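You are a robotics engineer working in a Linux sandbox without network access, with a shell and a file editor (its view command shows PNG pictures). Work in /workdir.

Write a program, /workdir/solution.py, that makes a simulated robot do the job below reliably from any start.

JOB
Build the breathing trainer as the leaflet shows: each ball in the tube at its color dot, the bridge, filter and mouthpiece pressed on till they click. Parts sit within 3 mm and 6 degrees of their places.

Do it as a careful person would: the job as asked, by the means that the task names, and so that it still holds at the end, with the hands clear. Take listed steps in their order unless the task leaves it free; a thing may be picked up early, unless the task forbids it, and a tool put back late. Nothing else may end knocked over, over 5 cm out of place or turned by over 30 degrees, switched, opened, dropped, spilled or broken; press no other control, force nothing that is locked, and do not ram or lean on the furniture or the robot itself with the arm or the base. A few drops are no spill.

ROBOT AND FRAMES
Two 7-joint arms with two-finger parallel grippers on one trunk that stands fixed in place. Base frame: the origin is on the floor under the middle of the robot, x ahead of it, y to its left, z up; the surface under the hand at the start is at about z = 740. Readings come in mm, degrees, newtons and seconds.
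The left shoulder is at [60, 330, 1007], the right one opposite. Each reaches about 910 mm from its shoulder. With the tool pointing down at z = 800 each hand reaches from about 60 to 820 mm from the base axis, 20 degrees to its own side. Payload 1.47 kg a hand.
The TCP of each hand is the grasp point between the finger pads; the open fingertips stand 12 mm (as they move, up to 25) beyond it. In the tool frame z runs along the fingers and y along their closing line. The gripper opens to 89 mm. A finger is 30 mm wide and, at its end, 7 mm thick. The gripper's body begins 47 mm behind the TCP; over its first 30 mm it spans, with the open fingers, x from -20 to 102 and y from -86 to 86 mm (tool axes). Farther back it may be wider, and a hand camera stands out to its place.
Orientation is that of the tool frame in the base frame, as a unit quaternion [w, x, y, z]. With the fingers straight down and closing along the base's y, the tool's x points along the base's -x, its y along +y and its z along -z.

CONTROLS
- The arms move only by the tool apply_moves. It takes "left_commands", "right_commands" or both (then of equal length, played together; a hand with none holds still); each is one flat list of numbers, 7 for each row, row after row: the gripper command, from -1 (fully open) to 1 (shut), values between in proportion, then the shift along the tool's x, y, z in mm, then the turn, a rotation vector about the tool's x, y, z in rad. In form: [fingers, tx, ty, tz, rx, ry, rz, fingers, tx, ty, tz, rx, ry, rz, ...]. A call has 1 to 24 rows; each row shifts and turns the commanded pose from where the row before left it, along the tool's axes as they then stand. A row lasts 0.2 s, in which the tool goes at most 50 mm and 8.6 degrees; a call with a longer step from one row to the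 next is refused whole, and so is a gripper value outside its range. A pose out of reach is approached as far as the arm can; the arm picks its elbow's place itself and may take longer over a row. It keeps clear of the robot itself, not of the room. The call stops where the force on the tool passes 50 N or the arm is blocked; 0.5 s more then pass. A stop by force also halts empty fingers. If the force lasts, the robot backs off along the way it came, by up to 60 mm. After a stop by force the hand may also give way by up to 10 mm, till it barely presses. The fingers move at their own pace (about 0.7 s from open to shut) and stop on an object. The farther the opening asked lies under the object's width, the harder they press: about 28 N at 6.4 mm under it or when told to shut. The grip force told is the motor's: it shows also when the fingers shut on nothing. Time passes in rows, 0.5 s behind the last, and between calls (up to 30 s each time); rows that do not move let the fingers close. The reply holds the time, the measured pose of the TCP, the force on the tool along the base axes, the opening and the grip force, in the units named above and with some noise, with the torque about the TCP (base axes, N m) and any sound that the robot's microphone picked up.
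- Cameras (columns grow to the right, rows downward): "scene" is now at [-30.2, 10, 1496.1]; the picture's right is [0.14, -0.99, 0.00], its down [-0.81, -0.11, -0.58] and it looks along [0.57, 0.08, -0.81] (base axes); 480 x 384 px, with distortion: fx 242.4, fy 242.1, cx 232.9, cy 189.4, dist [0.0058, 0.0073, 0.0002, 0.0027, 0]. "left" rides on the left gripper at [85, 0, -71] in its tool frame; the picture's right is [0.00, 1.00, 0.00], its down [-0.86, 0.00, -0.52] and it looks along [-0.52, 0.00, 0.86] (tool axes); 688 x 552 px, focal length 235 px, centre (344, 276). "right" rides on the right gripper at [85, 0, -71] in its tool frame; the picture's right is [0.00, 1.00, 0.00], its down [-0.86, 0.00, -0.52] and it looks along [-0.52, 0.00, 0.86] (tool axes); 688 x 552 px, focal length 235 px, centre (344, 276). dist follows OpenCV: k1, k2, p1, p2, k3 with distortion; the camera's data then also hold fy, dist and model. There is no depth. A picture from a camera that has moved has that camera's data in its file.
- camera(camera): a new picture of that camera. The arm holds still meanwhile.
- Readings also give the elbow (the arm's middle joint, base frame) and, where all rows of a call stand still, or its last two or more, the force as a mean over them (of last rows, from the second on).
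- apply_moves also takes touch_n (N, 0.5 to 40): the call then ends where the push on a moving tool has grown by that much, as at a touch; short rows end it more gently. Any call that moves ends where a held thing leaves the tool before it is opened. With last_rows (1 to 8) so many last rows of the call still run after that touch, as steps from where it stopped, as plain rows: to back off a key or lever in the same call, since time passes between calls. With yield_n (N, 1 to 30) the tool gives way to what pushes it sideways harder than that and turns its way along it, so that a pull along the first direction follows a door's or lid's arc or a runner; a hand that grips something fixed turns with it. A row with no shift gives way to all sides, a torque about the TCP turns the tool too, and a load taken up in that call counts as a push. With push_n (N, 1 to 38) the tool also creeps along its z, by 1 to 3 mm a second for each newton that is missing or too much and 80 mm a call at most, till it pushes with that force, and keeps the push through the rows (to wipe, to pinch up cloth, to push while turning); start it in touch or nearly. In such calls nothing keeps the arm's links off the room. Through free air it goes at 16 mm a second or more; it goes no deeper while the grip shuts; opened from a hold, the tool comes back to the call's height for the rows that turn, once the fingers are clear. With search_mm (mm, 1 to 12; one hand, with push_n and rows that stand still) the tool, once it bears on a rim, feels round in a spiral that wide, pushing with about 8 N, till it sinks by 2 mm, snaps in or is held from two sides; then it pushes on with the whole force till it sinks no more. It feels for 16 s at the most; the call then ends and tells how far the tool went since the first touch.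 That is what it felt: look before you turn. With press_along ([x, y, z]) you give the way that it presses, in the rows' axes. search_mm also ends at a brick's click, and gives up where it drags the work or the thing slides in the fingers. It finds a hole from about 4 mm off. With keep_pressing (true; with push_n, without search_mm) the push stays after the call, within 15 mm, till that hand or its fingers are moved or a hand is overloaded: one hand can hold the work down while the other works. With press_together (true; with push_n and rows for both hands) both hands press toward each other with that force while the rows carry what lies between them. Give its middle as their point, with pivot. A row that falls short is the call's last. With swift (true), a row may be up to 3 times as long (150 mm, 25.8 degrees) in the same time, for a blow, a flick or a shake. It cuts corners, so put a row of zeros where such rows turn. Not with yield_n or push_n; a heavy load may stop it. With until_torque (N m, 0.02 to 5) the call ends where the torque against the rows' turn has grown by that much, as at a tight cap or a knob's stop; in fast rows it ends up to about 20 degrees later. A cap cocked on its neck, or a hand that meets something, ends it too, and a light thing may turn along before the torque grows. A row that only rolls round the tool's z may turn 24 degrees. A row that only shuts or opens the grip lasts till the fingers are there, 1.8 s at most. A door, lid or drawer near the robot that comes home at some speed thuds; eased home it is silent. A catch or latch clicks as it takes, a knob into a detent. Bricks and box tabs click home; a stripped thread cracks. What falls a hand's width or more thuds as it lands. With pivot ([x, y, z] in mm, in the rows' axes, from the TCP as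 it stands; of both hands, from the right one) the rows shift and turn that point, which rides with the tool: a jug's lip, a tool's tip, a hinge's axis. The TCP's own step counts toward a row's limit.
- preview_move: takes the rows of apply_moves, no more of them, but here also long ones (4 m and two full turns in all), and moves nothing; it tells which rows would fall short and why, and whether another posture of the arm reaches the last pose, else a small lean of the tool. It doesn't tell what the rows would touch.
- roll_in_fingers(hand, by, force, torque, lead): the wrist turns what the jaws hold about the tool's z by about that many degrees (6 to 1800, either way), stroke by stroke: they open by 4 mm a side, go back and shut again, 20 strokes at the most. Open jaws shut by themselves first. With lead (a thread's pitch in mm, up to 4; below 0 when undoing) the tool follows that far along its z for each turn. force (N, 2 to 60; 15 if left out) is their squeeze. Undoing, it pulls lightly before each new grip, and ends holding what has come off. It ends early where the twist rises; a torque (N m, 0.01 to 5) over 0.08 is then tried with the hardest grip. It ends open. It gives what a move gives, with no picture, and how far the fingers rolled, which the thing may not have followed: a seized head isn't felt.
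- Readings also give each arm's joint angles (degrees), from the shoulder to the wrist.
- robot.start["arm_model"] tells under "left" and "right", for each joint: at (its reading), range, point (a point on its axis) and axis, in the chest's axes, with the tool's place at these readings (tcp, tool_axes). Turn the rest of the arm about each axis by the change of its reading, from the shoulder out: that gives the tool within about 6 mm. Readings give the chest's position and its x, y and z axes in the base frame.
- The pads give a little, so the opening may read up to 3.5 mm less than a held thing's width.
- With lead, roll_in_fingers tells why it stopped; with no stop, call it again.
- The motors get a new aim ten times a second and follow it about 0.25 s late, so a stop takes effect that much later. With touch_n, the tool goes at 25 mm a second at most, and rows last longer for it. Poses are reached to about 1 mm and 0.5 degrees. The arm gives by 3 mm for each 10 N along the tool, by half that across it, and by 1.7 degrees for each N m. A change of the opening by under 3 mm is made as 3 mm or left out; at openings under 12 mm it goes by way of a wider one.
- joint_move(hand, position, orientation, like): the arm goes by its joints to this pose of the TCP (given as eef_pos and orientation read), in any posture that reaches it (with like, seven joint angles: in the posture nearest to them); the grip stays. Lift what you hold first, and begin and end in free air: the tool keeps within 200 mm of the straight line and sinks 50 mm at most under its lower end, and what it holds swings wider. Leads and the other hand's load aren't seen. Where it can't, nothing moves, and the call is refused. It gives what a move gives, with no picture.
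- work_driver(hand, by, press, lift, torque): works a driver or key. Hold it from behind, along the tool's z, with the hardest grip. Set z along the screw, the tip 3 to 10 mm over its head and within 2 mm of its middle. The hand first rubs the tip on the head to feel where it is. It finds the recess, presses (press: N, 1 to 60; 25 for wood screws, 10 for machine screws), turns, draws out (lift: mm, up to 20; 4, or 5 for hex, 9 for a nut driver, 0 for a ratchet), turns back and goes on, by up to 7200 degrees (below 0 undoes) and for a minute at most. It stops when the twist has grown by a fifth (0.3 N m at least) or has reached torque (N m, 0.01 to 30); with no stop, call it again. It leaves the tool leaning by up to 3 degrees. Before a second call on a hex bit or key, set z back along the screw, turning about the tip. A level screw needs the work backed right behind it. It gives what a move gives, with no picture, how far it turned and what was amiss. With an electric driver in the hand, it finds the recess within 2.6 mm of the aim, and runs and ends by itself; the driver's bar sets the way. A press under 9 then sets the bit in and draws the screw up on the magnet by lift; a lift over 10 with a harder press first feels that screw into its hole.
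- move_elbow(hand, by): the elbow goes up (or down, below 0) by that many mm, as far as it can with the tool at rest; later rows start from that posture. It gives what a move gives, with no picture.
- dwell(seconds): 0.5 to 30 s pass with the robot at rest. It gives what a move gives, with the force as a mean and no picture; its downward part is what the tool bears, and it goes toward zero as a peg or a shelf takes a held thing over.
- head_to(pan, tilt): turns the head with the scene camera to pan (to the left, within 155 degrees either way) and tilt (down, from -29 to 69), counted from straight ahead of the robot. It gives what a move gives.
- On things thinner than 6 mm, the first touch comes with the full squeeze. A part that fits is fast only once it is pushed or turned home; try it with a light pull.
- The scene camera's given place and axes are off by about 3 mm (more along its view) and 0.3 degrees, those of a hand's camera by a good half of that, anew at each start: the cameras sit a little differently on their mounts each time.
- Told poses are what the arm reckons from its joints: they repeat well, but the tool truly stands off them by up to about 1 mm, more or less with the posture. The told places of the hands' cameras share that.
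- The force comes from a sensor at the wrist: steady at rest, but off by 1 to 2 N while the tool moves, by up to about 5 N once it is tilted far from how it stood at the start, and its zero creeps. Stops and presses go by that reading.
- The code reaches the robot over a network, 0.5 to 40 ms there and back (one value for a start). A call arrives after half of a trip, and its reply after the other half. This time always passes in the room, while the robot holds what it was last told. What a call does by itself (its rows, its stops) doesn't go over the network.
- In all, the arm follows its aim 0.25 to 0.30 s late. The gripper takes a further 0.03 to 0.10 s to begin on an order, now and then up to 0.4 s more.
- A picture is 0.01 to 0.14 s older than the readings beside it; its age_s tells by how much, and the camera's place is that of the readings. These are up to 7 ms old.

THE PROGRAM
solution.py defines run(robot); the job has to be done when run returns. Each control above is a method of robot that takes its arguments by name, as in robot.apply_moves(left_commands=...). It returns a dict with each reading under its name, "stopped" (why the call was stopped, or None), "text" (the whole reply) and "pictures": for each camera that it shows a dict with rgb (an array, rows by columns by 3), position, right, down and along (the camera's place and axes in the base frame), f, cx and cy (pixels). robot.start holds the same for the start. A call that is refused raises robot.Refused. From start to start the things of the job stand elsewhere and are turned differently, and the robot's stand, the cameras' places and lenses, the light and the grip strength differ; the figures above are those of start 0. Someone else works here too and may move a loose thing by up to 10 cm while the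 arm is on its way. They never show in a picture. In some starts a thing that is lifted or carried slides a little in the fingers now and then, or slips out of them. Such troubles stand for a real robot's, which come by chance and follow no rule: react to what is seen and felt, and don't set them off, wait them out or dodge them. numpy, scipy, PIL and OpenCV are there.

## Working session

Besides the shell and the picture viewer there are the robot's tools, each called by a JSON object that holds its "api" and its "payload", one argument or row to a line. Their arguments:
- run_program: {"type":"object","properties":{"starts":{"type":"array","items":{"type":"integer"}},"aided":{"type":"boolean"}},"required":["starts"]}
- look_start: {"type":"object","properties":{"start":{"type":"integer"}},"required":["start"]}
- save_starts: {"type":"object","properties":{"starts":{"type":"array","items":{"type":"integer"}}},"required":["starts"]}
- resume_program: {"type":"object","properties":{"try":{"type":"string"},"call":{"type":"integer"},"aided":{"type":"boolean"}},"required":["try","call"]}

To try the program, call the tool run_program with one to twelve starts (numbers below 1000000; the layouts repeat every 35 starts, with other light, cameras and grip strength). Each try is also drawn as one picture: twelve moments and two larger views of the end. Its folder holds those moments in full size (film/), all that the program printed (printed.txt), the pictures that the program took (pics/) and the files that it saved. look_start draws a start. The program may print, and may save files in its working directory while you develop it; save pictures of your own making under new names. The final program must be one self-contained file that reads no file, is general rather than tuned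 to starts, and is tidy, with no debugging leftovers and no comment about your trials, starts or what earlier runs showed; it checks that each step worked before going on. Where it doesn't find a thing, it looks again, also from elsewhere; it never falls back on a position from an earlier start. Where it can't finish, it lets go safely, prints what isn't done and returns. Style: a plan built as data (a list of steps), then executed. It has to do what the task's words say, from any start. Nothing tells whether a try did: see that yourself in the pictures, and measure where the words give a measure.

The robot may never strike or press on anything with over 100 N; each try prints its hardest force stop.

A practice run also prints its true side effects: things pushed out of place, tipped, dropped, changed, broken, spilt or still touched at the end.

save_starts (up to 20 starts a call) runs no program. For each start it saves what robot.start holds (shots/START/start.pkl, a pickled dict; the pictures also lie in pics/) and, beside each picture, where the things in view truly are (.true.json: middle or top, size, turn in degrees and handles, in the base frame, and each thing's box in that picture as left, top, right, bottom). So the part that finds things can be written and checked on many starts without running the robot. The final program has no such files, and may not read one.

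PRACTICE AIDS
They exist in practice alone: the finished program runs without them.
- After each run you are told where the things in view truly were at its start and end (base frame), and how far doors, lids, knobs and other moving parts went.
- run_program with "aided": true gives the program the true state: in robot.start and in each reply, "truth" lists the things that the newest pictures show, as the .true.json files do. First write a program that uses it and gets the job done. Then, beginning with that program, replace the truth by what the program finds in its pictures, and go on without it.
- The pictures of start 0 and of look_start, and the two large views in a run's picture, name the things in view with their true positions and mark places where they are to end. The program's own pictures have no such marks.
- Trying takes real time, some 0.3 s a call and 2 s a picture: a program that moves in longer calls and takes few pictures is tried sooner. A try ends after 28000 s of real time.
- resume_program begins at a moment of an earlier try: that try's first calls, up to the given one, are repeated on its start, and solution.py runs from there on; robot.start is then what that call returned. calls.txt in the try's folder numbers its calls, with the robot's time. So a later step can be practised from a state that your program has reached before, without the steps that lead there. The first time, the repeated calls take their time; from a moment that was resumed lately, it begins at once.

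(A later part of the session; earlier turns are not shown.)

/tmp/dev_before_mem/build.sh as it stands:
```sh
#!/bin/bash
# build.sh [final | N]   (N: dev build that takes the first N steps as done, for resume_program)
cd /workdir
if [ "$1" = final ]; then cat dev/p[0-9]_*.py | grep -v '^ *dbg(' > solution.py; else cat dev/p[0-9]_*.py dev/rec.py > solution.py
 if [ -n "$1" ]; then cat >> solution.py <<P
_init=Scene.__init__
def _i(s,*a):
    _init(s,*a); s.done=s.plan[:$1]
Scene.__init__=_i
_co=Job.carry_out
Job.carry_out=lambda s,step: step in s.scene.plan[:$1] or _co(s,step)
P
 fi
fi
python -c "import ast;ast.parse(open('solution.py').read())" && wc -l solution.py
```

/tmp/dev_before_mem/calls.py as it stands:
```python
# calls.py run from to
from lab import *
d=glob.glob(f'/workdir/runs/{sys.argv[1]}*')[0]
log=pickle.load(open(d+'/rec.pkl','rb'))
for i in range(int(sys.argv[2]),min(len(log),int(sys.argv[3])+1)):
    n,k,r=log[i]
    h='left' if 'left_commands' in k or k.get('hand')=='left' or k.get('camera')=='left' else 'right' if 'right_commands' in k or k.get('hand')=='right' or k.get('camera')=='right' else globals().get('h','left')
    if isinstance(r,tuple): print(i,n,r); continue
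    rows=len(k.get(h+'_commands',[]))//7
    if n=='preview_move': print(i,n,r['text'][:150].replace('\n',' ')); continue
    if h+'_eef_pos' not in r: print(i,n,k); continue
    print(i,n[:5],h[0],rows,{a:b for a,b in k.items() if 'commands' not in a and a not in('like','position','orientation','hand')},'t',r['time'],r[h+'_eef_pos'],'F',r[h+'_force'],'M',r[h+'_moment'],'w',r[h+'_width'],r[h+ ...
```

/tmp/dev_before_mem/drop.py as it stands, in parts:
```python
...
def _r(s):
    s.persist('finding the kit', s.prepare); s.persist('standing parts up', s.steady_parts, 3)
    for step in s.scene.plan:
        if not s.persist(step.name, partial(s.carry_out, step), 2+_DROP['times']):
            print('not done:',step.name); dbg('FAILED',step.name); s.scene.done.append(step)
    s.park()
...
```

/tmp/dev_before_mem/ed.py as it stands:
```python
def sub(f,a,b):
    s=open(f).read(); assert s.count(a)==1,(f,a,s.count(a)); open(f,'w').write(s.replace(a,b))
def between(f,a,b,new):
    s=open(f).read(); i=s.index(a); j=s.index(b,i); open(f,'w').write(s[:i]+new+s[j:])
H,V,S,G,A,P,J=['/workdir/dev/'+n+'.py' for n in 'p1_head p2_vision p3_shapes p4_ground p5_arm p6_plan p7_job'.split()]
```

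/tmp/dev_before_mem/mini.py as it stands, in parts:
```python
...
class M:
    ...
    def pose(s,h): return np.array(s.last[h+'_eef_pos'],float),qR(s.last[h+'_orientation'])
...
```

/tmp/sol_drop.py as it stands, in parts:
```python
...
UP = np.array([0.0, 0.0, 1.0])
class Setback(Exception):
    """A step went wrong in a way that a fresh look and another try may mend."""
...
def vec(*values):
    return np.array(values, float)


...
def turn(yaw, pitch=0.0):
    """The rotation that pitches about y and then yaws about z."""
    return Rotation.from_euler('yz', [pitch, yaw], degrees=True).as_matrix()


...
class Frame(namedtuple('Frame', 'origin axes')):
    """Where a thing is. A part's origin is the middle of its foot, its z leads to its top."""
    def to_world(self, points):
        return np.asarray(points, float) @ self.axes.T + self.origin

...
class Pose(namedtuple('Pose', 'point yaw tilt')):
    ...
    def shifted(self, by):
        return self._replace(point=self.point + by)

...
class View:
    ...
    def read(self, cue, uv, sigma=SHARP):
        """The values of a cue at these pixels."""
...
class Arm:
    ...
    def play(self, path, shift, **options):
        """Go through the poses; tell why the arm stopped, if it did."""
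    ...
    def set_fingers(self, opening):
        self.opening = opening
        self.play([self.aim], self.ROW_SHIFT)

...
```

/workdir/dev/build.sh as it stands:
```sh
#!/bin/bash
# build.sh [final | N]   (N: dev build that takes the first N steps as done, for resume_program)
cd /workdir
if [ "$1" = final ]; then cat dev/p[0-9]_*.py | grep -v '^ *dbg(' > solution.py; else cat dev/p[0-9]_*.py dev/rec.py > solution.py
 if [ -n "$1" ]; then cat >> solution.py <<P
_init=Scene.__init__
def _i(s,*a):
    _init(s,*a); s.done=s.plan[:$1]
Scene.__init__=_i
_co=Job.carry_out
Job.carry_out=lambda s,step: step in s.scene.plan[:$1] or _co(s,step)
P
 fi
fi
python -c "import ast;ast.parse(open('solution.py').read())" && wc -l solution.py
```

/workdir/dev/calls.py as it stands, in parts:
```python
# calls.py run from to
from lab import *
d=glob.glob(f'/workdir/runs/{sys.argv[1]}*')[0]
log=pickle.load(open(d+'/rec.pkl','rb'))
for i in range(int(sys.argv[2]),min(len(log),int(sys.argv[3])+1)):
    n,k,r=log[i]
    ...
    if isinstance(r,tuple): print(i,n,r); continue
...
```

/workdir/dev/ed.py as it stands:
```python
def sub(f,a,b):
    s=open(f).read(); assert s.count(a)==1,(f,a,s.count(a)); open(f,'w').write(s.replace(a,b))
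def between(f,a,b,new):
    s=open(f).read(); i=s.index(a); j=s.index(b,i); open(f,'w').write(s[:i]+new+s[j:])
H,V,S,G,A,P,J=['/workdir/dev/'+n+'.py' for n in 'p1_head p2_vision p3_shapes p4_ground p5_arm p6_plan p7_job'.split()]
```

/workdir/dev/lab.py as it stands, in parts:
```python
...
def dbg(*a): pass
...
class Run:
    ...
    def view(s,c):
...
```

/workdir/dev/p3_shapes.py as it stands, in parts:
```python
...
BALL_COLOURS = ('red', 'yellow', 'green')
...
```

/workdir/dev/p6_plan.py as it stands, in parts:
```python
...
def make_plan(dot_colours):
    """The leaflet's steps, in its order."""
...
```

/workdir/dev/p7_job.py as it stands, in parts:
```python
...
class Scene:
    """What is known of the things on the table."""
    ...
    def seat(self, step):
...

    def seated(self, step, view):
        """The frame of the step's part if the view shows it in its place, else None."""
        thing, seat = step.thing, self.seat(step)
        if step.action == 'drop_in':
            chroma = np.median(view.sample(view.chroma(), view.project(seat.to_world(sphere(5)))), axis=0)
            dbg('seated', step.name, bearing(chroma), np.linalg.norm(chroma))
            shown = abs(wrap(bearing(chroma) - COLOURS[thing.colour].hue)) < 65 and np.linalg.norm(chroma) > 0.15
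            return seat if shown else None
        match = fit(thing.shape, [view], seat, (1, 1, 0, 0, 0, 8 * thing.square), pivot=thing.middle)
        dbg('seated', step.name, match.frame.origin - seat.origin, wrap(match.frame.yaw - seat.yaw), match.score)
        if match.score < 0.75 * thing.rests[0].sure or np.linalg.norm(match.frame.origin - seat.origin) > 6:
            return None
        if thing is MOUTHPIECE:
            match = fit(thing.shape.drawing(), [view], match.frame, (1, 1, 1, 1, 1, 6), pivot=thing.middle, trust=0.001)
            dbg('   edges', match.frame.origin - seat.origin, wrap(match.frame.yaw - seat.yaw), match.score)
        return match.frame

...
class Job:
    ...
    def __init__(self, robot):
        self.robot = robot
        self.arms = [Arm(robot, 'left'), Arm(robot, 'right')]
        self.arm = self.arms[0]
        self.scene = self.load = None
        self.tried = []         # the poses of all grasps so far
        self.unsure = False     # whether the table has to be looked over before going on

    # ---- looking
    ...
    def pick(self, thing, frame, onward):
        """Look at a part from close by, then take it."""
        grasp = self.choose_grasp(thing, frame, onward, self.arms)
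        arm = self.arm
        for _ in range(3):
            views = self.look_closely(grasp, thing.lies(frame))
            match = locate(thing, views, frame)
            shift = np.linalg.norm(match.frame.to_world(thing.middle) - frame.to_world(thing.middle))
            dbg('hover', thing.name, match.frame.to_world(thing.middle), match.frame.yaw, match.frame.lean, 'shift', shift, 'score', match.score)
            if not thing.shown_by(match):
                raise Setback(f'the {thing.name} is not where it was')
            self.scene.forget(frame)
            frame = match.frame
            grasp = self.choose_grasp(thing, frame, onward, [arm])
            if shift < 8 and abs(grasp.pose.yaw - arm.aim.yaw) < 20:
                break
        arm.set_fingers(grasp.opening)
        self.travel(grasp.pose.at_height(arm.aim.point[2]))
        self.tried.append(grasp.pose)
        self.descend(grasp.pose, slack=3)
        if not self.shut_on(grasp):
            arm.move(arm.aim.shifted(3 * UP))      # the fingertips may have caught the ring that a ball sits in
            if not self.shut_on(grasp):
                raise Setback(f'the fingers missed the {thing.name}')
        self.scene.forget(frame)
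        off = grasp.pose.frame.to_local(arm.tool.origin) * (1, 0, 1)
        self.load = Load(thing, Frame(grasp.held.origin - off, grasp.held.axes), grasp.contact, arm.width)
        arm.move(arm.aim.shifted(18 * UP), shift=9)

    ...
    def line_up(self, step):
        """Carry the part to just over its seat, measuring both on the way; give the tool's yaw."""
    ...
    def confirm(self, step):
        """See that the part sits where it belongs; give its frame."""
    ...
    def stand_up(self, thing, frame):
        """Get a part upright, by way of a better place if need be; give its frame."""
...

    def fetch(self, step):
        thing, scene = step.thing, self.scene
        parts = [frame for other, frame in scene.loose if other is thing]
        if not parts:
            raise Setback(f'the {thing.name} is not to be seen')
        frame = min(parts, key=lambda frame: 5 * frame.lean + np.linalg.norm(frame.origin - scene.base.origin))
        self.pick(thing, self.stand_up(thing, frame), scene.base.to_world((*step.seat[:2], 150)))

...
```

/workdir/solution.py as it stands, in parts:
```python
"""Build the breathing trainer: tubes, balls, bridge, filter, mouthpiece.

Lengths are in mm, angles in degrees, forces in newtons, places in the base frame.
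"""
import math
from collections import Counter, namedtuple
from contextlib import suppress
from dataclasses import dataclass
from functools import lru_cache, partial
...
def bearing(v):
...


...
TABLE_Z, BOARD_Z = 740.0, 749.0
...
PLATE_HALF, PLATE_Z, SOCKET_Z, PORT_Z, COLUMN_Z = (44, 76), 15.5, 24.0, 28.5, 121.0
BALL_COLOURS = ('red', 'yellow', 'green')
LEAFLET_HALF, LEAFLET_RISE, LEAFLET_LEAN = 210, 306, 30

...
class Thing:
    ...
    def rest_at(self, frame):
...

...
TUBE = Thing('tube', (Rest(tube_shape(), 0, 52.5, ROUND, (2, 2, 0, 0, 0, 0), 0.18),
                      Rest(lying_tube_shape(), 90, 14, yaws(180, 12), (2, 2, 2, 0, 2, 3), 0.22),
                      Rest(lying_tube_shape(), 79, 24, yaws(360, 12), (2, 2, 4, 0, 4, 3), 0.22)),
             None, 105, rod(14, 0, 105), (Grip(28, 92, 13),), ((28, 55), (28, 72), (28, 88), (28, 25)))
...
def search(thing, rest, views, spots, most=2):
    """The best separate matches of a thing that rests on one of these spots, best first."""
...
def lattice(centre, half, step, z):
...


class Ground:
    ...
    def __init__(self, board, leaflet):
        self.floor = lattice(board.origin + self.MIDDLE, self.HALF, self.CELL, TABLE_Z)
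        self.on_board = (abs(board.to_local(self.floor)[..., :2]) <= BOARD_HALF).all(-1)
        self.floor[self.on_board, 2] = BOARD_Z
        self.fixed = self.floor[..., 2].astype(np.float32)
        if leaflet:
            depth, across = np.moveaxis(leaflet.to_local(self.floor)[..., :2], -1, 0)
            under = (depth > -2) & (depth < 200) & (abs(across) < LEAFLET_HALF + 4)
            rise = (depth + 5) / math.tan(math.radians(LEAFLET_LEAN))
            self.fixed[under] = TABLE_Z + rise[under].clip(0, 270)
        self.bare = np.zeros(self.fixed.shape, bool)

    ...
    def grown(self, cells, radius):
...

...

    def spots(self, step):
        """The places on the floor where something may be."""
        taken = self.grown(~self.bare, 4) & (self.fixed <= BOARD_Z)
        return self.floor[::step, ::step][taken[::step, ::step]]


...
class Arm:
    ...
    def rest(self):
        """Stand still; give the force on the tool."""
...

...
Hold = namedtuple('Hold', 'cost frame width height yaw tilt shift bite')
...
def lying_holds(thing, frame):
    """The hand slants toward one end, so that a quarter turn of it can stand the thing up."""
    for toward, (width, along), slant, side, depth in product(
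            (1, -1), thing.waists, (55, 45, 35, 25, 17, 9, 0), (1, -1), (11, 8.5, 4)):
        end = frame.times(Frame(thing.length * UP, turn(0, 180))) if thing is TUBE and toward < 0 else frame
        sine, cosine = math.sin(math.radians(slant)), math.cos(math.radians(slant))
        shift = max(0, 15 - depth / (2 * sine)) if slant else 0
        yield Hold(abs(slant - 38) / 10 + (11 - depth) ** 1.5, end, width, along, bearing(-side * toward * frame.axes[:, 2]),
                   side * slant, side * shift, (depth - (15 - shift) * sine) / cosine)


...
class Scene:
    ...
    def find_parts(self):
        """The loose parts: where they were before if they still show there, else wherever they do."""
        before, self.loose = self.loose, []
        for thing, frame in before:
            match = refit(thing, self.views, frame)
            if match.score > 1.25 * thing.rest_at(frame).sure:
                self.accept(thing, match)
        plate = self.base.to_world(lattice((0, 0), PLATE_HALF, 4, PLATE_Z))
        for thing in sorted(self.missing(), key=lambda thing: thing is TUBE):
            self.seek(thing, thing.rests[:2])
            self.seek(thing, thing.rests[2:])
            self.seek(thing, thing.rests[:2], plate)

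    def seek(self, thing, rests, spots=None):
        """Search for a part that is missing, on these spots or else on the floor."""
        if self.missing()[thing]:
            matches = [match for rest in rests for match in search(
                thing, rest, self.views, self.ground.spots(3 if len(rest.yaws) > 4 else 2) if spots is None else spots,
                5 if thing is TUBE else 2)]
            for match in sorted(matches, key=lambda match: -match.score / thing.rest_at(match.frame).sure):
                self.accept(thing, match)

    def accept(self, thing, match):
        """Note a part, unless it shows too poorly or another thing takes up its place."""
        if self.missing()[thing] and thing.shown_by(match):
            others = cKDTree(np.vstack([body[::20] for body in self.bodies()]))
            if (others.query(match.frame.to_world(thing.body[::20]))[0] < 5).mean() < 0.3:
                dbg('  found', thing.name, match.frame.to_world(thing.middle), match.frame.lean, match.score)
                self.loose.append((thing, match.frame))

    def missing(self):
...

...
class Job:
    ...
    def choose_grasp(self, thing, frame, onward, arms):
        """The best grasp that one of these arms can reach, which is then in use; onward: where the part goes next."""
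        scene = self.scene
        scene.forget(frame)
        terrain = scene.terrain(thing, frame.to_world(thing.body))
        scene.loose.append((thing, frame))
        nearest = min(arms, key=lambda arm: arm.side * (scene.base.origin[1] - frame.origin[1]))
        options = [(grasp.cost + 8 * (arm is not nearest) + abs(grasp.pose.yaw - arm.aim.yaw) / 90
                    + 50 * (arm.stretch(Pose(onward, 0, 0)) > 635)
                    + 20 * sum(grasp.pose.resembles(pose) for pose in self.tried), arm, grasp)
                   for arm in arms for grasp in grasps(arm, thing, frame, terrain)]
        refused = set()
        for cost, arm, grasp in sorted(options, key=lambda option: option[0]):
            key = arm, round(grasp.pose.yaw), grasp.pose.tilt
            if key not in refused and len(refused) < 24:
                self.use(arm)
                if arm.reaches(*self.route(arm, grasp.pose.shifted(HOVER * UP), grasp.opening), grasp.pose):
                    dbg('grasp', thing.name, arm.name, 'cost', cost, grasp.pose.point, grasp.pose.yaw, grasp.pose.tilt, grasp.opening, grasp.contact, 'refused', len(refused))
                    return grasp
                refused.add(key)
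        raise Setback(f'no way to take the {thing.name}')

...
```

View /tmp/m.png

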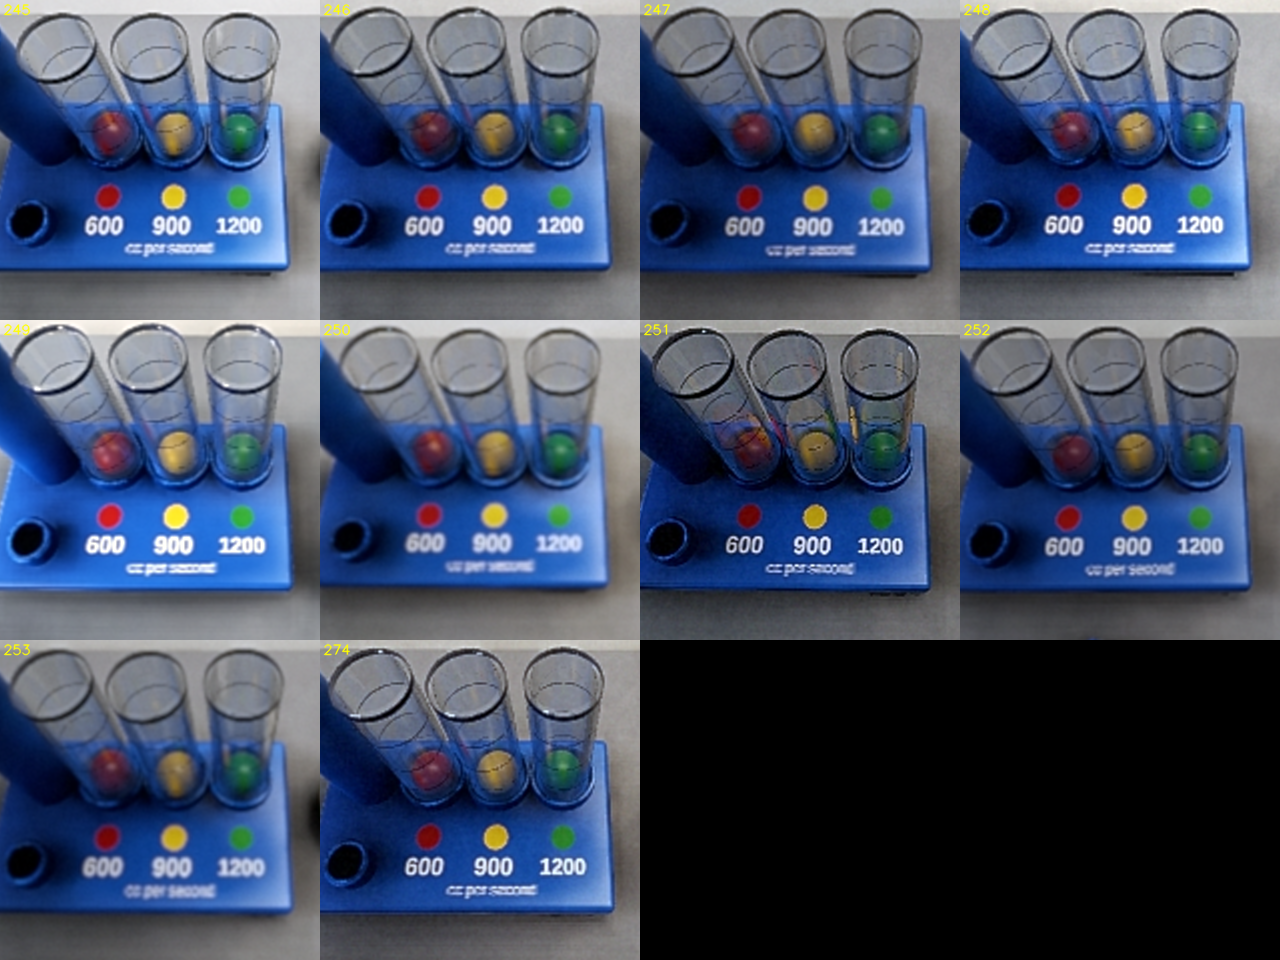

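```bash
cd /workdir && dev/py dev/calls.py 027_start251 269 272 | cut -c1-260; for s in 247 249; do echo == $s; grep -B4 -A14 -E "thread \[ ?-?[0-9.]*[1-9]|thread \[ ?-?0\.? +-?[1-9]" runs/027_start$s/dbg.txt | grep -E "thread|in hand|base|host|seated|snap" | cut -c1-150; done; grep -A25 SETBACK runs/027_start252/dbg.txt | grep -E "survey|grasp|spot|hover" | cut -c1-330
```

```text
269 apply r 1 {} t 347.7 [399.7, -120.6, 825.3] F [-0.3, -0.6, -0.6] M [0.1, -0.07, 0.04] w 62.1 0.0  
270 apply r 3 {} t 348.9 [400.7, -121.4, 825.6] F [-0.2, -0.7, -0.6] M [0.12, -0.05, 0.05] w 62.1 0.0  
271 apply r 10 {'touch_n': 5} t 351.6 [400.8, -120.6, 787.2] F [-0.1, -0.6, -0.5] M [0.09, -0.02, 0.04] w 62.1 0.1 stopped in row 10 (right hand): the force on the tool changed by as much as was asked; the commanded pose now lies on the row's line, as far alon
272 apply r 3 {} t 352.7 [399.6, -121.2, 812.2] F [-0.4, -0.7, -0.6] M [0.12, -0.06, 0.04] w 62.1 0.0  
== 247
[69] base [458.91 -30.09 749.  ] -0.36 0.78
[73] thread [0. 0. 0.] short 10.69 off [0.35 0.05] F [ 0.  -0.2  0.5] 
[77] thread [0.  1.5 0. ] short 0.39 off [-0.05  1.45] F [-0.1 -0.2  0.7] 
[85] seated tube at the red dot [-0.2   1.18  0.  ] 0.0 0.26
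[100] in hand tube foot off [-0.06 -0.24  0.19] turn [-0.16  0.08 -0.  ] score 0.33 0.34 w 28.0 
[100] base [460.1  -29.73 749.  ] -0.09 0.78
[103] in hand tube foot off [-0.15 -0.13  0.  ] turn [-0.12  0.05  0.  ] score 0.3 0.3 w 28.0 
[103] base [459.46 -29.49 749.  ] -0.09 0.79
[255] thread [0.  1.5 0. ] short 4.17 off [0.33 1.84] F [0.  1.3 0.6] 
[265] push 4.07 [-4.   4.8 27.6] heard: snap
[273] seated bridge on the tubes [0.43 1.24 0.  ] 0.05 0.54
[346] thread [ 0.  -1.5  0. ] short 10.51 off [ 0.05 -1.16] F [ 0.7 -0.1 -0.2] 
[356] push 3.91 [-0.1 -0.5 18.2] heard: snap
[364] seated mouthpiece on the filter [0.36 0.86 0.  ] 1.0 0.52
== 249
[69] base [408.24 119.42 749.  ] 0.1 0.78
[73] thread [0. 0. 0.] short 10.42 off [0.15 0.2 ] F [-0.3  0.  -0.3] 
[77] thread [0.  1.5 0. ] short 10.72 off [0.35 0.9 ] F [-0.3 -0.4  0.1] 
[81] thread [-1.3   0.75  0.  ] short 0.52 off [-1.05  1.5 ] F [-0.4 -0.2  0. ] 
[89] seated tube at the red dot [-0.4   1.23  0.  ] 0.0 0.3
[104] in hand tube foot off [0.25 0.64 0.1 ] turn [ 0.45 -0.15  0.  ] score 0.36 0.37 w 27.2 
[104] base [407.86 120.37 749.  ] 0.62 0.77
[108] in hand tube foot off [ 0.03  0.05 -0.05] turn [ 0.01  0.01 -0.  ] score 0.29 0.29 w 27.2 
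[108] base [408.03 120.33 749.  ] 0.45 0.79
[298] thread [1.5 0.  0. ] short 13.07 off [ 2.23 -0.09] F [-0.1  0.   0.5] 
[304] thread [0.75 1.3  0.  ] short 11.97 off [0.03 1.31] F [-0.4 -0.1  0.1] 
[310] thread [-0.75  1.3   0.  ] short 11.07 off [-0.07  1.21] F [-0.3 -0.1  0. ] 
[316] thread [-1.5  0.   0. ] short 10.57 off [-1.07  0.01] F [-0.5  0.  -0.1] 
[329] push 4.87 [-3.4 -5.5 27.6] heard: snap
[114] survey [('red ball', [260.0, -113.0, 760.0], 0), ('yellow ball', [313.0, 302.0, 760.0], 0), ('green ball', [243.0, -62.0, 751.0], 0), ('bridge', [280.0, 38.0, 760.0], 0), ('filter', [404.0, -71.0, 768.0], 0), ('tube', [388.0, 281.0, 802.0], 0), ('mouthpiece', [388.0, -155.0, 792.0], 0), ('tube', [484.0, 221.0, 802.0], 0)]
[117] grasp tube left cost 0.17 [483.52 220.61 852.76] 60.0 0 44 [ 0.    0.   11.76] refused 0
[121] hover tube [484.43 220.65 801.5 ] 0.0 0.0 shift 0.92 score 0.37
[122] grasp tube left cost 0.17 [484.43 220.65 852.76] 60.0 0 44 [ 0.    0.   11.76] refused 0
```

```bash
cd /workdir && cat > /tmp/abs.py <<'E'
from lab import *
import re,lab
res={}
for d in sorted(glob.glob('/workdir/runs/027_*')):
    R=Run(os.path.basename(d)); L=open(d+'/dbg.txt').read().splitlines(); plan=make_plan(BALL_COLOURS); names=[s.name for s in plan]
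    sc=Scene.__new__(Scene)
    for l in L:
        m=re.match(r'\[(\d+)\] base \[(.*?)\] (\S+)',l)
        if m: sc.base=Frame(vec(*map(float,m[2].split())),turn(float(m[3])))
        m=re.match(r'\[(\d+)\] seated (.*?) [-\[\d]',l)
        if m:
            i=names.index(m[2]); v=R.view(int(m[1]))
            for j in (i,i+1):
                if j<9:
                    out=[]; lab.dbg=lambda *a: out.append(a)
                    r=sc.seated(plan[j],v); res.setdefault((j,j==i),[]).append((r is not None,round(float(out[0][-1]),2)))
for k in sorted(res): print(names[k[0]],'present' if k[1] else 'ABSENT ',sum(a for a,_ in res[k]),[b for _,b in res[k]])
E
dev/py /tmp/abs.py
```

```text
tube at the red dot present 10 [0.26, 0.28, 0.26, 0.28, 0.3, 0.25, 0.27, 0.28, 0.25, 0.28]
tube at the yellow dot ABSENT  1 [0.1, 0.11, 0.11, 0.12, 0.12, 0.14, 0.13, 0.12, 0.13, 0.1]
tube at the yellow dot present 10 [0.28, 0.29, 0.27, 0.28, 0.29, 0.3, 0.3, 0.29, 0.27, 0.28]
tube at the green dot ABSENT  2 [0.11, 0.1, 0.15, 0.11, 0.13, 0.13, 0.14, 0.13, 0.13, 0.13]
tube at the green dot present 10 [0.27, 0.31, 0.26, 0.28, 0.3, 0.28, 0.29, 0.28, 0.27, 0.3]
red ball in its tube ABSENT  0 [0.09, 0.08, 0.09, 0.19, 0.12, 0.04, 0.12, 0.13, 0.03, 0.1]
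red ball in its tube present 10 [0.74, 0.76, 0.68, 0.81, 0.62, 0.74, 0.93, 0.79, 0.53, 0.74]
yellow ball in its tube ABSENT  0 [0.54, 0.54, 0.42, 0.48, 0.45, 0.48, 0.26, 0.6, 0.61, 0.61]
yellow ball in its tube present 10 [0.48, 0.6, 0.57, 0.6, 0.56, 0.56, 0.58, 0.61, 0.41, 0.6]
green ball in its tube ABSENT  0 [0.57, 0.57, 0.61, 0.65, 0.6, 0.55, 0.61, 0.58, 0.57, 0.64]
green ball in its tube present 10 [0.77, 0.67, 0.82, 0.87, 0.59, 0.75, 0.88, 0.76, 0.77, 0.79]
bridge on the tubes ABSENT  0 [0.03, 0.04, 0.04, 0.02, 0.03, 0.05, 0.03, 0.03, 0.02, 0.02]
bridge on the tubes present 10 [0.48, 0.6, 0.54, 0.53, 0.4, 0.52, 0.42, 0.54, 0.5, 0.57]
filter on the port ABSENT  0 [0.07, 0.08, 0.07, 0.04, 0.06, 0.03, 0.05, 0.1, 0.06, 0.05]
filter on the port present 10 [0.66, 0.67, 0.65, 0.62, 0.58, 0.66, 0.64, 0.67, 0.64, 0.66]
mouthpiece on the filter ABSENT  0 [0.08, 0.06, 0.06, 0.11, 0.07, 0.08, 0.09, 0.07, 0.1, 0.04]
mouthpiece on the filter present 10 [0.42, 0.5, 0.52, 0.42, 0.47, 0.48, 0.43, 0.46, 0.54, 0.55]
```

```bash
cd /workdir && for k in tube bridge filter mouthpiece; do echo $k $(grep -h "] seated $k" runs/0{19,2[3-7]}*/dbg.txt | awk '{print $NF}' | sort -n | head -12 | tr '\n' ' ') n=$(grep -h "] seated $k" runs/0{19,2[3-7]}*/dbg.txt | wc -l); done; grep -h "] seated .* ball" runs/0{19,2[3-7]}*/dbg.txt | awk '{print $3, $(NF-1), $NF}' | sort -k1,1 -k2,2n | awk '{if($1!=p){if(p)print p,lo,hi,m; p=$1;lo=$2;m=9} hi=$2; if($3<m)m=$3} END{print p,lo,hi,m}'
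```

```text
tube 0.23 0.24 0.24 0.24 0.25 0.25 0.25 0.25 0.26 0.26 0.26 0.26 n=125
bridge 0.36 0.38 0.39 0.4 0.4 0.41 0.42 0.44 0.47 0.48 0.48 0.49 n=42
filter 0.55 0.57 0.58 0.59 0.59 0.59 0.61 0.62 0.62 0.62 0.62 0.63 n=40
mouthpiece 0.36 0.39 0.39 0.4 0.41 0.41 0.42 0.42 0.42 0.44 0.46 0.46 n=44
green 34.97 90.71 0.59
red -135.6 -84.69 0.52
yellow 164.04 171.47 0.41
```

```bash
cd /workdir && sed -i 's/round(float(out\[0\]\[-1\]),2))/round(float(out[0][-2]))) if 2<j<6 else (r is not None,round(float(out[0][-1]),2))/' /tmp/abs.py && cd dev && python - <<'E'
from ed import *
sub(J,"if match.score < 0.75 * thing.rests[0].sure or np.linalg.norm","if match.score < 0.19 or np.linalg.norm")
sub(J,".hue)) < 65 and",".hue)) < 75 and")
sub(J,'''        arm = self.arm
        arm.play([arm.aim.shifted(25 * UP)], 10)
''','''        arm = self.arm
        if not self.load and not arm.opening:
            arm.set_fingers(arm.width + 10)
        arm.play([arm.aim.shifted(25 * UP)], 10)
''')
between(J,"    def fetch(self, step):","        for _ in range(3):\n            frame = self.confirm(step)",'''    def bring_home(self, step):
        """Fetch the step's part and put it in place. One that is nowhere about may have
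        fallen into its place, which will do unless it has to click."""
        thing, scene = step.thing, self.scene
        parts = [frame for other, frame in scene.loose if other is thing]
        if parts:
            frame = min(parts, key=lambda frame: 5 * frame.lean + np.linalg.norm(frame.origin - scene.base.origin))
            self.pick(thing, self.stand_up(thing, frame), scene.base.to_world((*step.seat[:2], 150)))
            getattr(self, step.action)(step, self.line_up(step))
        elif step.action == 'press_on':
            raise Setback(f'the {thing.name} is not to be seen')
        scene.done.append(step)

    def carry_out(self, step):
        if step not in self.scene.done:
            self.bring_home(step)
''')
E
cd ..; dev/py /tmp/abs.py | grep -E "ball|tube at"; sed -n '/def confirm/,/def straighten/p;/def views_of_base/,/getting about/p' dev/p7_job.py
```

```text
tube at the red dot present 10 [0.26, 0.28, 0.26, 0.28, 0.3, 0.25, 0.27, 0.28, 0.25, 0.28]
tube at the yellow dot ABSENT  0 [0.1, 0.11, 0.11, 0.12, 0.12, 0.14, 0.13, 0.12, 0.13, 0.1]
tube at the yellow dot present 10 [0.28, 0.29, 0.27, 0.28, 0.29, 0.3, 0.3, 0.29, 0.27, 0.28]
tube at the green dot ABSENT  0 [0.11, 0.1, 0.15, 0.11, 0.13, 0.13, 0.14, 0.13, 0.13, 0.13]
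tube at the green dot present 10 [0.27, 0.31, 0.26, 0.28, 0.3, 0.28, 0.29, 0.28, 0.27, 0.3]
red ball in its tube ABSENT  0 [-16, -17, -23, -17, -11, -30, -17, -21, -35, -30]
red ball in its tube present 10 [-121, -128, -117, -123, -125, -123, -130, -123, -91, -121]
yellow ball in its tube ABSENT  0 [-13, -14, -16, -15, -15, -13, -21, -13, -12, -14]
yellow ball in its tube present 10 [171, 168, 168, 169, 167, 166, 171, 169, 170, 166]
green ball in its tube ABSENT  0 [-11, -12, -12, -9, -10, -9, -7, -12, -10, -13]
green ball in its tube present 10 [53, 62, 43, 46, 57, 55, 48, 59, 48, 46]
    def views_of_base(self):
        """One view after the other: from just over where the hand is, then from the front."""
        arm, base = self.arm, self.scene.base
        arm.move(self.route(arm, arm.aim, FULL_OPENING)[-1].shifted(15 * UP))
        arm.set_fingers(FULL_OPENING)
        yield self.look()
        for yaw in (0, 40, -40):
            self.travel(arm.posed(base.to_world((-30, 0, 235)), base.yaw + yaw * arm.side))
            yield self.look()

    # ---- getting about
    def confirm(self, step):
        """See that the part sits where it belongs; give its frame."""
        for view in self.views_of_base():
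            frame = self.scene.seated(step, view)
            if frame:
                return frame
        self.scene.done.remove(step)
        raise Setback(f'the {step.thing.name} is not in its place')

    def straighten(self, frame, askew):
```

```bash
cd /workdir && python - <<'E'
import glob,re,collections
D=collections.defaultdict(list); fb=[]
for d in sorted(glob.glob('runs/0{}*'.format('[12][3-9]')))+sorted(glob.glob('runs/020*')):
    try: L=open(d+'/dbg.txt').read().splitlines()
    except: continue
    k=None;top=0;lat=0
    for l in L:
        m=re.match(r'\[\d+\] grasp (\w+)',l)
        if m: k=m[1];top=0;lat=0
        m=re.match(r'\[\d+\] push (\S+) \[(.*?)\](.*)',l)
        if m:
            f=list(map(float,m[2].split())); top=max(top,f[2]); lat=max(lat,(f[0]**2+f[1]**2)**.5)
            if 'snap' in m[3]: D[k].append((round(top),round(lat)))
for k,v in D.items(): print(k,sorted(a for a,b in v),'lat max',max(b for a,b in v))
E
```

```text
bridge [15, 16, 17, 18, 18, 18, 18, 19, 19, 19, 20, 20, 20, 20, 20, 20, 20, 21, 22, 22, 22, 22, 22, 24, 24, 24, 24, 24, 25, 25, 26, 26, 26, 27, 27, 27, 28, 28, 28, 28, 28, 28, 29, 29, 29, 29, 31] lat max 8
filter [16, 17, 17, 17, 18, 18, 19, 19, 19, 20, 20, 20, 20, 20, 20, 21, 21, 21, 23, 24, 24, 24, 24, 24, 25, 26, 27, 27, 28, 28, 28, 28, 28, 28, 28, 29, 29, 30, 30, 30, 30, 31, 31, 32, 33] lat max 7
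mouthpiece [14, 15, 15, 16, 16, 16, 17, 17, 17, 17, 18, 18, 18, 18, 19, 19, 20, 20, 21, 21, 21, 21, 21, 21, 22, 22, 22, 22, 22, 23, 23, 23, 24, 24, 24, 24, 24, 25, 25, 26, 26, 26, 27, 27, 27, 28] lat max 5
```

```bash
cd /workdir
dev/build.sh final; cat > dev/lint.py <<'E'
import ast,re,collections,sys
s=open('/workdir/solution.py').read(); t=ast.parse(s)
for i,l in enumerate(s.splitlines(),1):
    if len(l)>120: print('long',i,len(l),l.strip()[:60])
    if l!=l.rstrip(): print('trailing',i)
    if 'dbg' in l: print('dbg',i)
words=collections.Counter(re.findall(r'[A-Za-z_]\w*',s))
for n in ast.walk(t):
    if isinstance(n,(ast.FunctionDef,ast.ClassDef)) and words[n.name]<2: print('unused def',n.name)
    if isinstance(n,(ast.Import,ast.ImportFrom)):
        for a in n.names:
            if words[a.asname or a.name]<2: print('unused import',a.name)
    if isinstance(n,ast.FunctionDef):
        st={x.id for x in ast.walk(n) if isinstance(x,ast.Name) and isinstance(x.ctx,ast.Store)}|{a.arg for a in n.args.args}
        ld={x.id for x in ast.walk(n) if isinstance(x,ast.Name) and isinstance(x.ctx,ast.Load)}
        for v in st-ld-{'_','self'}: print('unused var',n.name,v)
    if isinstance(n,ast.Name) and isinstance(n.ctx,ast.Store) and words[n.id]<2: print('unused name',n.id)
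    if isinstance(n,ast.Attribute) and isinstance(n.ctx,ast.Store) and words[n.attr]<2: print('unused attr',n.attr)
E
python dev/lint.py; python -m pyflakes solution.py 2>&1 | head -3; python -m pycodestyle --max-line-length=120 solution.py 2>&1 | head -3
```

```text
1670 solution.py
long 964 125 yield Hold(abs(slant - 38) / 10 + (11 - depth) ** 1.5, end, 
unused var choose_grasp cost
unused name LEAFLET_RISE
python3.13: No module named pyflakes
python3.13: No module named pycodestyle
```

```bash
cd /workdir/dev && python - <<'E'
from ed import *
sub(H,'''"""Build the breathing trainer: tubes, balls, bridge, filter, mouthpiece.

Lengths''','''"""Build the breathing trainer: tubes, balls, bridge, filter, mouthpiece.

make_plan lists the leaflet's steps and Job carries them out. Things are found by matching
their shapes to the cameras' pictures. Each part is measured again in the fingers, in the
same picture as its seat, is threaded in by touch, and is checked by ear and eye. After a
setback the hand is emptied, the table is looked over anew and the step is tried again.

Lengths''')
sub(P,'''        yield Hold(abs(slant - 38) / 10 + (11 - depth) ** 1.5, end, width, along, bearing(-side * toward * frame.axes[:, 2]),
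                   side * slant, side * shift, (depth - (15 - shift) * sine) / cosine)''','''        cost, yaw = abs(slant - 38) / 10 + (11 - depth) ** 1.5, bearing(-side * toward * frame.axes[:, 2])
        yield Hold(cost, end, width, along, yaw, side * slant, side * shift, (depth - (15 - shift) * sine) / cosine)''')
sub(P,'''    """The hand slants toward one end, so that a quarter turn of it can stand the thing up."""''','''    """The hand slants toward one end, so that a quarter turn of it can stand the thing up.
    depth is how far the fingers' lowest corner reaches under the thing's axis."""''')
sub(J,"for cost, arm, grasp in sorted(options, key=lambda option: option[0]):\n            key","for _, arm, grasp in sorted(options, key=lambda option: option[0]):\n            key")
sub(J,"'cost', cost, grasp.pose.point","'cost', grasp.cost, grasp.pose.point")
sub(S,"LEAFLET_HALF, LEAFLET_RISE, LEAFLET_LEAN = 210, 306, 30","LEAFLET_HALF, LEAFLET_HEIGHT, LEAFLET_LEAN = 210, 270, 30")
sub(G,"clip(0, 270)","clip(0, LEAFLET_HEIGHT)")
sub(G,'''    def spots(self, step):
        """The places on the floor where something may be."""
        taken = self.grown(~self.bare, 4) & (self.fixed <= BOARD_Z)
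''','''    def spots(self, gap):
        """The places on the floor, this far apart, where something may be."""
        taken, step = self.grown(~self.bare, 4) & (self.fixed <= BOARD_Z), round(gap / self.CELL)
''')
between(J,"        plate = self.base.to_world(lattice(","    def accept(",'''        for thing in sorted(self.missing(), key=lambda thing: thing is TUBE):
            self.seek(thing, thing.rests[:2], self.ground.spots)
            self.seek(thing, thing.rests[2:], self.ground.spots)
            self.seek(thing, thing.rests[:2], self.spots_on_plate)

    def spots_on_plate(self, gap):
        return self.base.to_world(lattice((0, 0), PLATE_HALF, gap, PLATE_Z))

    def seek(self, thing, rests, spots):
        """Search these spots for a part, if it is still missing."""
        if self.missing()[thing]:
            matches = [match for rest in rests for match in search(
                thing, rest, self.views, spots(6 if len(rest.yaws) > 4 else 4), 5 if thing is TUBE else 2)]
            for match in sorted(matches, key=lambda match: -match.score / thing.rest_at(match.frame).sure):
                self.accept(thing, match)

''')
E
cd ..; dev/build.sh final && python dev/lint.py; grep -n "#" solution.py | grep -v "# ----" | cut -c1-150
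```

```text
1677 solution.py
123:SHARP, SOFT = 0.0, 1.8      # blur of the cues in pixels: for measuring, for searching
152:    ZERO, ONE = 128, 70     # to save memory, the maps are kept in bytes
480:DOT_X, SOCKET_X = -10, 20           # in the base's frame: x away from its front, y to its left
481:SLOTS = (17, -17, -51)              # y of the three dots and sockets, from the column on
583:# One way to rest: the looks and the pitch, how high the thing's middle then is, the yaws that
584:# look different, the leeway of a fit (along, across, up; roll, pitch, yaw), the least true score.
588:# One way to take an upright thing: its width there, the height of that place on it, how far
589:# from the fingertips that lies, the tool's tilt, and how far off the pads' middle it may lie.
596:    rests: tuple            # upright, on its side, with one end propped up
597:    colour: str = None      # what its middle looks like
600:    grips: tuple = ()       # the best one first
601:    waists: tuple = ()      # where to take it when it lies: width, distance from its foot
703:    MIDDLE, HALF = (88, -75, 0), (290, 650)     # of the table's top, from the middle of the board
801:        self.lens = None        # where the camera truly sits on the tool
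947:HOVER = 45      # how far over its grasp the hand looks at a part
949:# A hold names a place on a thing, the tool's yaw and tilt, and the place's spot on the pads.
951:# held: the thing's frame in the tool's; contact: where the pads touch it, in the tool's frame.
1007:# seat: where the part's origin belongs, in the base's frame; entry: its height where it first
1008:# meets what takes it; sinks: how far beyond that a light push takes it if it is lined up;
1009:# stances: tool yaws to choose from, each with the offset from the entry at which the hand's camera
1010:# sees both the part and its seat; action: the method of Job that brings it home; host: the step
1011:# whose part takes it, if the base does not.
1040:        self.loose, self.views = [], []      # (thing, frame) of the parts about; the views that showed them
1166:    # Rounds of places to look from: ahead of the board's middle, out to the hand's side, yaw.
1171:    STIFFNESS = (6.0, 6.0, 2.0)     # of an arm that points down, in N/mm
1173:    TWISTING_GRIP = Grip(27, 72, 12)    # on the mouthpiece, the long way: the fingers then pass the bridge
1180:        self.tried = []         # the poses of all grasps so far
1181:        self.unsure = False     # whether the table has to be looked over before going on
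1368:            arm.move(arm.aim.shifted(3 * UP))      # the fingertips may have caught the ring that a ball sits in
1524:            if arm.tool.origin[2] > over.point[2] - 0.5:      # higher than the rim: it has tipped in the fingers
1589:                self.park()     # this also undoes a flip of the wrist
```

```bash
cd /workdir && dev/build.sh && (echo "KINDS=('tube','ball'); TIMES=1"; sed 's/for step in s.scene.plan:/for step in s.scene.plan[:6]:/' dev/drop.py) >> solution.py
```

```text
1741 solution.py
```

{"api": "run_program", "payload": {
  "starts": [301,302,303,304],
  "aided": true
}}

```text
start 301: the program ran to its end; ended at 566 s after 433 calls; force stops 0; side effects: none; picture: runs/028_start301/film.png
truly, at the start (base frame, mm): air tube middle [501.0, 160.0, 801.0], turned 62.0 degrees; float ball middle [359.0, -201.0, 760.0], turned 105.0 degrees; air tube middle [420.0, 240.0, 801.0], turned -90.0 degrees; float ball middle [351.0, 206.0, 760.0], turned -110.0 degrees; air tube middle [375.0, 145.0, 801.0], turned -22.0 degrees; float ball middle [265.0, -155.0, 760.0], turned -150.0 degrees; top bridge middle [308.0, -34.0, 759.0], turned 89.0 degrees; air filter middle [417.0, -155.0, 768.0], turned -141.0 degrees; hose mouthpiece middle [481.0, -256.0, 757.0], turned 40.0 degrees; trainer base middle [408.0, 20.0, 809.0], turned -90.0 degrees; trainer kit board middle [390.0, 20.0, 750.0], turned -90.0 degrees; day cup middle [460.0, -374.0, 755.0], turned -90.0 degrees; day cup middle [530.0, -353.0, 755.0], turned -90.0 degrees; timer battery middle [610.0, -367.0, 769.0], turned -90.0 degrees; day cup middle [530.0, -425.0, 755.0], turned -90.0 degrees; breathing trainer leaflet middle [745.0, -36.0,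 873.0], turned -102.0 degrees
truly, at the end (base frame, mm): air tube middle [429.0, 37.0, 817.0], turned 92.0 degrees; float ball middle [429.0, 37.0, 776.0], turned -129.0 degrees; air tube middle [428.0, 3.0, 817.0], turned -60.0 degrees; float ball middle [429.0, 3.0, 776.0], turned -133.0 degrees; air tube middle [209.0, 242.0, 757.0], turned 111.0 degrees; float ball middle [428.0, -30.0, 776.0], turned -90.0 degrees; top bridge middle [308.0, -34.0, 759.0], turned 90.0 degrees; air filter middle [417.0, -155.0, 768.0], turned -141.0 degrees; hose mouthpiece middle [469.0, -106.0, 791.0], turned -40.0 degrees; day cup middle [460.0, -374.0, 755.0], turned -90.0 degrees; day cup middle [460.0, -447.0, 755.0], turned -90.0 degrees; day cup middle [530.0, -353.0, 755.0], turned -90.0 degrees; day cup middle [530.0, -425.0, 755.0], turned -90.0 degrees; day cup middle [460.0, -520.0, 755.0], turned -90.0 degrees; day cup middle [530.0, -497.0, 755.0], turned -90.0 degrees; timer battery middle [610.0, -367.0, 769.0], turned -90.0 degrees
tube at the red dot: the left arm dropped it on purpose
tube at the yellow dot: the left arm dropped it on purpose
tube at the green dot: the tube is not where it was
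tube at the green dot: the tube is not where it was
tube at the green dot: the tube is not where it was
not done: tube at the green dot
red ball in its tube: the right arm dropped it on purpose
yellow ball in its tube: the left arm dropped it on purpose

start 302: the program ran to its end; ended at 717 s after 477 calls; force stops 0; side effects: none; picture: runs/028_start302/film.png
truly, at the start (base frame, mm): air tube middle [507.0, 249.0, 801.0], turned -115.0 degrees; float ball middle [240.0, -111.0, 751.0], turned -179.0 degrees; air tube middle [420.0, 290.0, 801.0], turned -90.0 degrees; float ball middle [260.0, 301.0, 760.0], turned 164.0 degrees; air tube middle [399.0, 180.0, 801.0], turned 35.0 degrees; float ball middle [287.0, -56.0, 760.0], turned 56.0 degrees; top bridge middle [277.0, 149.0, 759.0], turned 72.0 degrees; air filter middle [401.0, -95.0, 768.0], turned -134.0 degrees; hose mouthpiece middle [433.0, -176.0, 762.0], turned -175.0 degrees; trainer base middle [408.0, 70.0, 809.0], turned -90.0 degrees; breathing trainer leaflet middle [736.0, 74.0, 873.0], turned -107.0 degrees; trainer kit board middle [390.0, 70.0, 750.0], turned -90.0 degrees; day cup middle [530.0, -303.0, 755.0], turned -90.0 degrees; timer battery middle [610.0, -317.0, 769.0], turned -90.0 degrees; day cup middle [460.0, -324.0, 755.0], turned -90.0 degrees; battery block middle [610.0, -340.0, 749.0], turned -90.0 degrees
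truly, at the end (base frame, mm): air tube middle [422.0, 244.0, 763.0], turned 152.0 degrees; float ball middle [428.0, 86.0, 776.0], turned -79.0 degrees; air tube middle [428.0, 54.0, 817.0], turned -150.0 degrees; float ball middle [428.0, 53.0, 776.0], turned 72.0 degrees; air tube middle [428.0, 87.0, 817.0], turned 18.0 degrees; float ball middle [429.0, 21.0, 776.0], turned 86.0 degrees; top bridge middle [277.0, 149.0, 759.0], turned 72.0 degrees; air filter middle [401.0, -95.0, 768.0], turned -134.0 degrees; hose mouthpiece middle [470.0, -75.0, 791.0], turned 150.0 degrees; day cup middle [460.0, -324.0, 755.0], turned -90.0 degrees; day cup middle [460.0, -397.0, 755.0], turned -90.0 degrees; day cup middle [460.0, -470.0, 755.0], turned -90.0 degrees; day cup middle [530.0, -375.0, 755.0], turned -90.0 degrees; day cup middle [530.0, -303.0, 755.0], turned -90.0 degrees; day cup middle [530.0, -447.0, 755.0], turned -90.0 degrees; timer battery middle [610.0, -363.0, 769.0], turned -90.0 degrees
tube at the red dot: the left arm dropped it on purpose
tube at the yellow dot: the left arm dropped it on purpose
tube at the green dot: the tube is not in its place
tube at the green dot: the tube is not where it was
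tube at the green dot: the tube is not where it was
not done: tube at the green dot
red ball in its tube: the right arm dropped it on purpose
yellow ball in its tube: the left arm dropped it on purpose

start 303: the program ran to its end; ended at 709 s after 585 calls; force stops 0; side effects: bt red on the floor; picture: runs/028_start303/film.png
truly, at the start (base frame, mm): air tube middle [486.0, 136.0, 801.0], turned 106.0 degrees; float ball middle [262.0, -253.0, 751.0], turned 163.0 degrees; air tube middle [420.0, 240.0, 801.0], turned -90.0 degrees; float ball middle [291.0, 202.0, 760.0], turned -47.0 degrees; air tube middle [375.0, 170.0, 801.0], turned -90.0 degrees; float ball middle [314.0, -89.0, 760.0], turned 72.0 degrees; top bridge middle [303.0, 66.0, 759.0], turned 72.0 degrees; air filter middle [405.0, -120.0, 768.0], turned -90.0 degrees; hose mouthpiece middle [520.0, -167.0, 761.0], turned -85.0 degrees; trainer base middle [408.0, 20.0, 809.0], turned -90.0 degrees; trainer kit board middle [390.0, 20.0, 750.0], turned -90.0 degrees; day cup middle [460.0, -374.0, 755.0], turned -90.0 degrees; breathing trainer leaflet middle [733.0, -64.0, 873.0], turned -105.0 degrees; day cup middle [530.0, -353.0, 755.0], turned -90.0 degrees
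truly, at the end (base frame, mm): air tube middle [673.0, 130.0, 754.0], turned 165.0 degrees; air tube middle [429.0, 3.0, 817.0], turned -61.0 degrees; float ball middle [395.0, 9.0, 776.0], turned 135.0 degrees; air tube middle [428.0, 36.0, 817.0], turned -60.0 degrees; top bridge middle [303.0, 66.0, 759.0], turned 72.0 degrees; air filter middle [405.0, -120.0, 768.0], turned -90.0 degrees; hose mouthpiece middle [390.0, -206.0, 791.0], turned -45.0 degrees; day cup middle [460.0, -374.0, 755.0], turned -90.0 degrees; day cup middle [460.0, -447.0, 755.0], turned -90.0 degrees; day cup middle [530.0, -353.0, 755.0], turned -90.0 degrees; day cup middle [530.0, -425.0, 755.0], turned -90.0 degrees; day cup middle [460.0, -520.0, 755.0], turned -90.0 degrees; day cup middle [530.0, -497.0, 755.0], turned -90.0 degrees; timer battery middle [610.0, -367.0, 769.0], turned -90.0 degrees; timer battery middle [610.0, -413.0, 769.0], turned -90.0 degrees; battery block middle [610.0, -390.0, 749.0], turned -90.0 degrees
tube at the red dot: the left arm dropped it on purpose
tube at the yellow dot: the left arm dropped it on purpose
tube at the green dot: no way to take the tube
tube at the green dot: no way to take the tube
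tube at the green dot: no way to take the tube
not done: tube at the green dot
red ball in its tube: the right arm dropped it on purpose
red ball in its tube: the red ball is not in its place
red ball in its tube: the red ball is not in its place
not done: red ball in its tube
yellow ball in its tube: the left arm dropped it on purpose
yellow ball in its tube: no way to take the yellow ball
yellow ball in its tube: no way to take the yellow ball
not done: yellow ball in its tube

start 304: the program ran to its end; ended at 1194 s after 923 calls; force stops 0; side effects: bt green on the floor; picture: runs/028_start304/film.png
truly, at the start (base frame, mm): air tube middle [634.0, 59.0, 754.0], turned -92.0 degrees; float ball middle [377.0, -289.0, 760.0], turned -123.0 degrees; air tube middle [470.0, 190.0, 801.0], turned -90.0 degrees; float ball middle [322.0, 169.0, 760.0], turned -148.0 degrees; air tube middle [394.0, 137.0, 801.0], turned 114.0 degrees; float ball middle [368.0, -145.0, 760.0], turned 32.0 degrees; top bridge middle [355.0, -10.0, 759.0], turned -90.0 degrees; air filter middle [455.0, -170.0, 768.0], turned -90.0 degrees; hose mouthpiece middle [608.0, -197.0, 758.0], turned 37.0 degrees; trainer base middle [458.0, -30.0, 809.0], turned -90.0 degrees; trainer kit board middle [440.0, -30.0, 750.0], turned -90.0 degrees; day cup middle [510.0, -424.0, 755.0], turned -90.0 degrees; day cup middle [580.0, -403.0, 755.0], turned -90.0 degrees; breathing trainer leaflet middle [812.0, 50.0, 873.0], turned -99.0 degrees; timer battery middle [660.0, -417.0, 769.0], turned -90.0 degrees
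truly, at the end (base frame, mm): air tube middle [479.0, -13.0, 817.0], turned -58.0 degrees; float ball middle [479.0, -13.0, 776.0], turned -30.0 degrees; air tube middle [478.0, -47.0, 817.0], turned -45.0 degrees; float ball middle [478.0, -47.0, 776.0], turned 136.0 degrees; air tube middle [478.0, -81.0, 817.0], turned -49.0 degrees; float ball middle [56.0, -277.0, 11.0], turned 23.0 degrees; top bridge middle [356.0, -10.0, 759.0], turned -90.0 degrees; air filter middle [455.0, -170.0, 768.0], turned -90.0 degrees; hose mouthpiece middle [539.0, -176.0, 791.0], turned -28.0 degrees; day cup middle [510.0, -424.0, 755.0], turned -90.0 degrees; day cup middle [510.0, -497.0, 755.0], turned -90.0 degrees; day cup middle [580.0, -403.0, 755.0], turned -90.0 degrees; day cup middle [580.0, -475.0, 755.0], turned -90.0 degrees; day cup middle [510.0, -570.0, 755.0], turned -90.0 degrees; day cup middle [580.0, -547.0, 755.0], turned -90.0 degrees; timer battery middle [660.0, -417.0, 769.0], turned -90.0 degrees
tube at the red dot: something is in the way of the left hand
tube at the yellow dot: the left arm dropped it on purpose
tube at the green dot: the right arm dropped it on purpose
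tube at the green dot: the tube does not go in
red ball in its tube: the right arm dropped it on purpose
yellow ball in its tube: the left arm dropped it on purpose
green ball in its tube: the green ball is not in its place
green ball in its tube: the green ball is not in its place
green ball in its tube: the green ball is not in its place
not done: green ball in its tube
```

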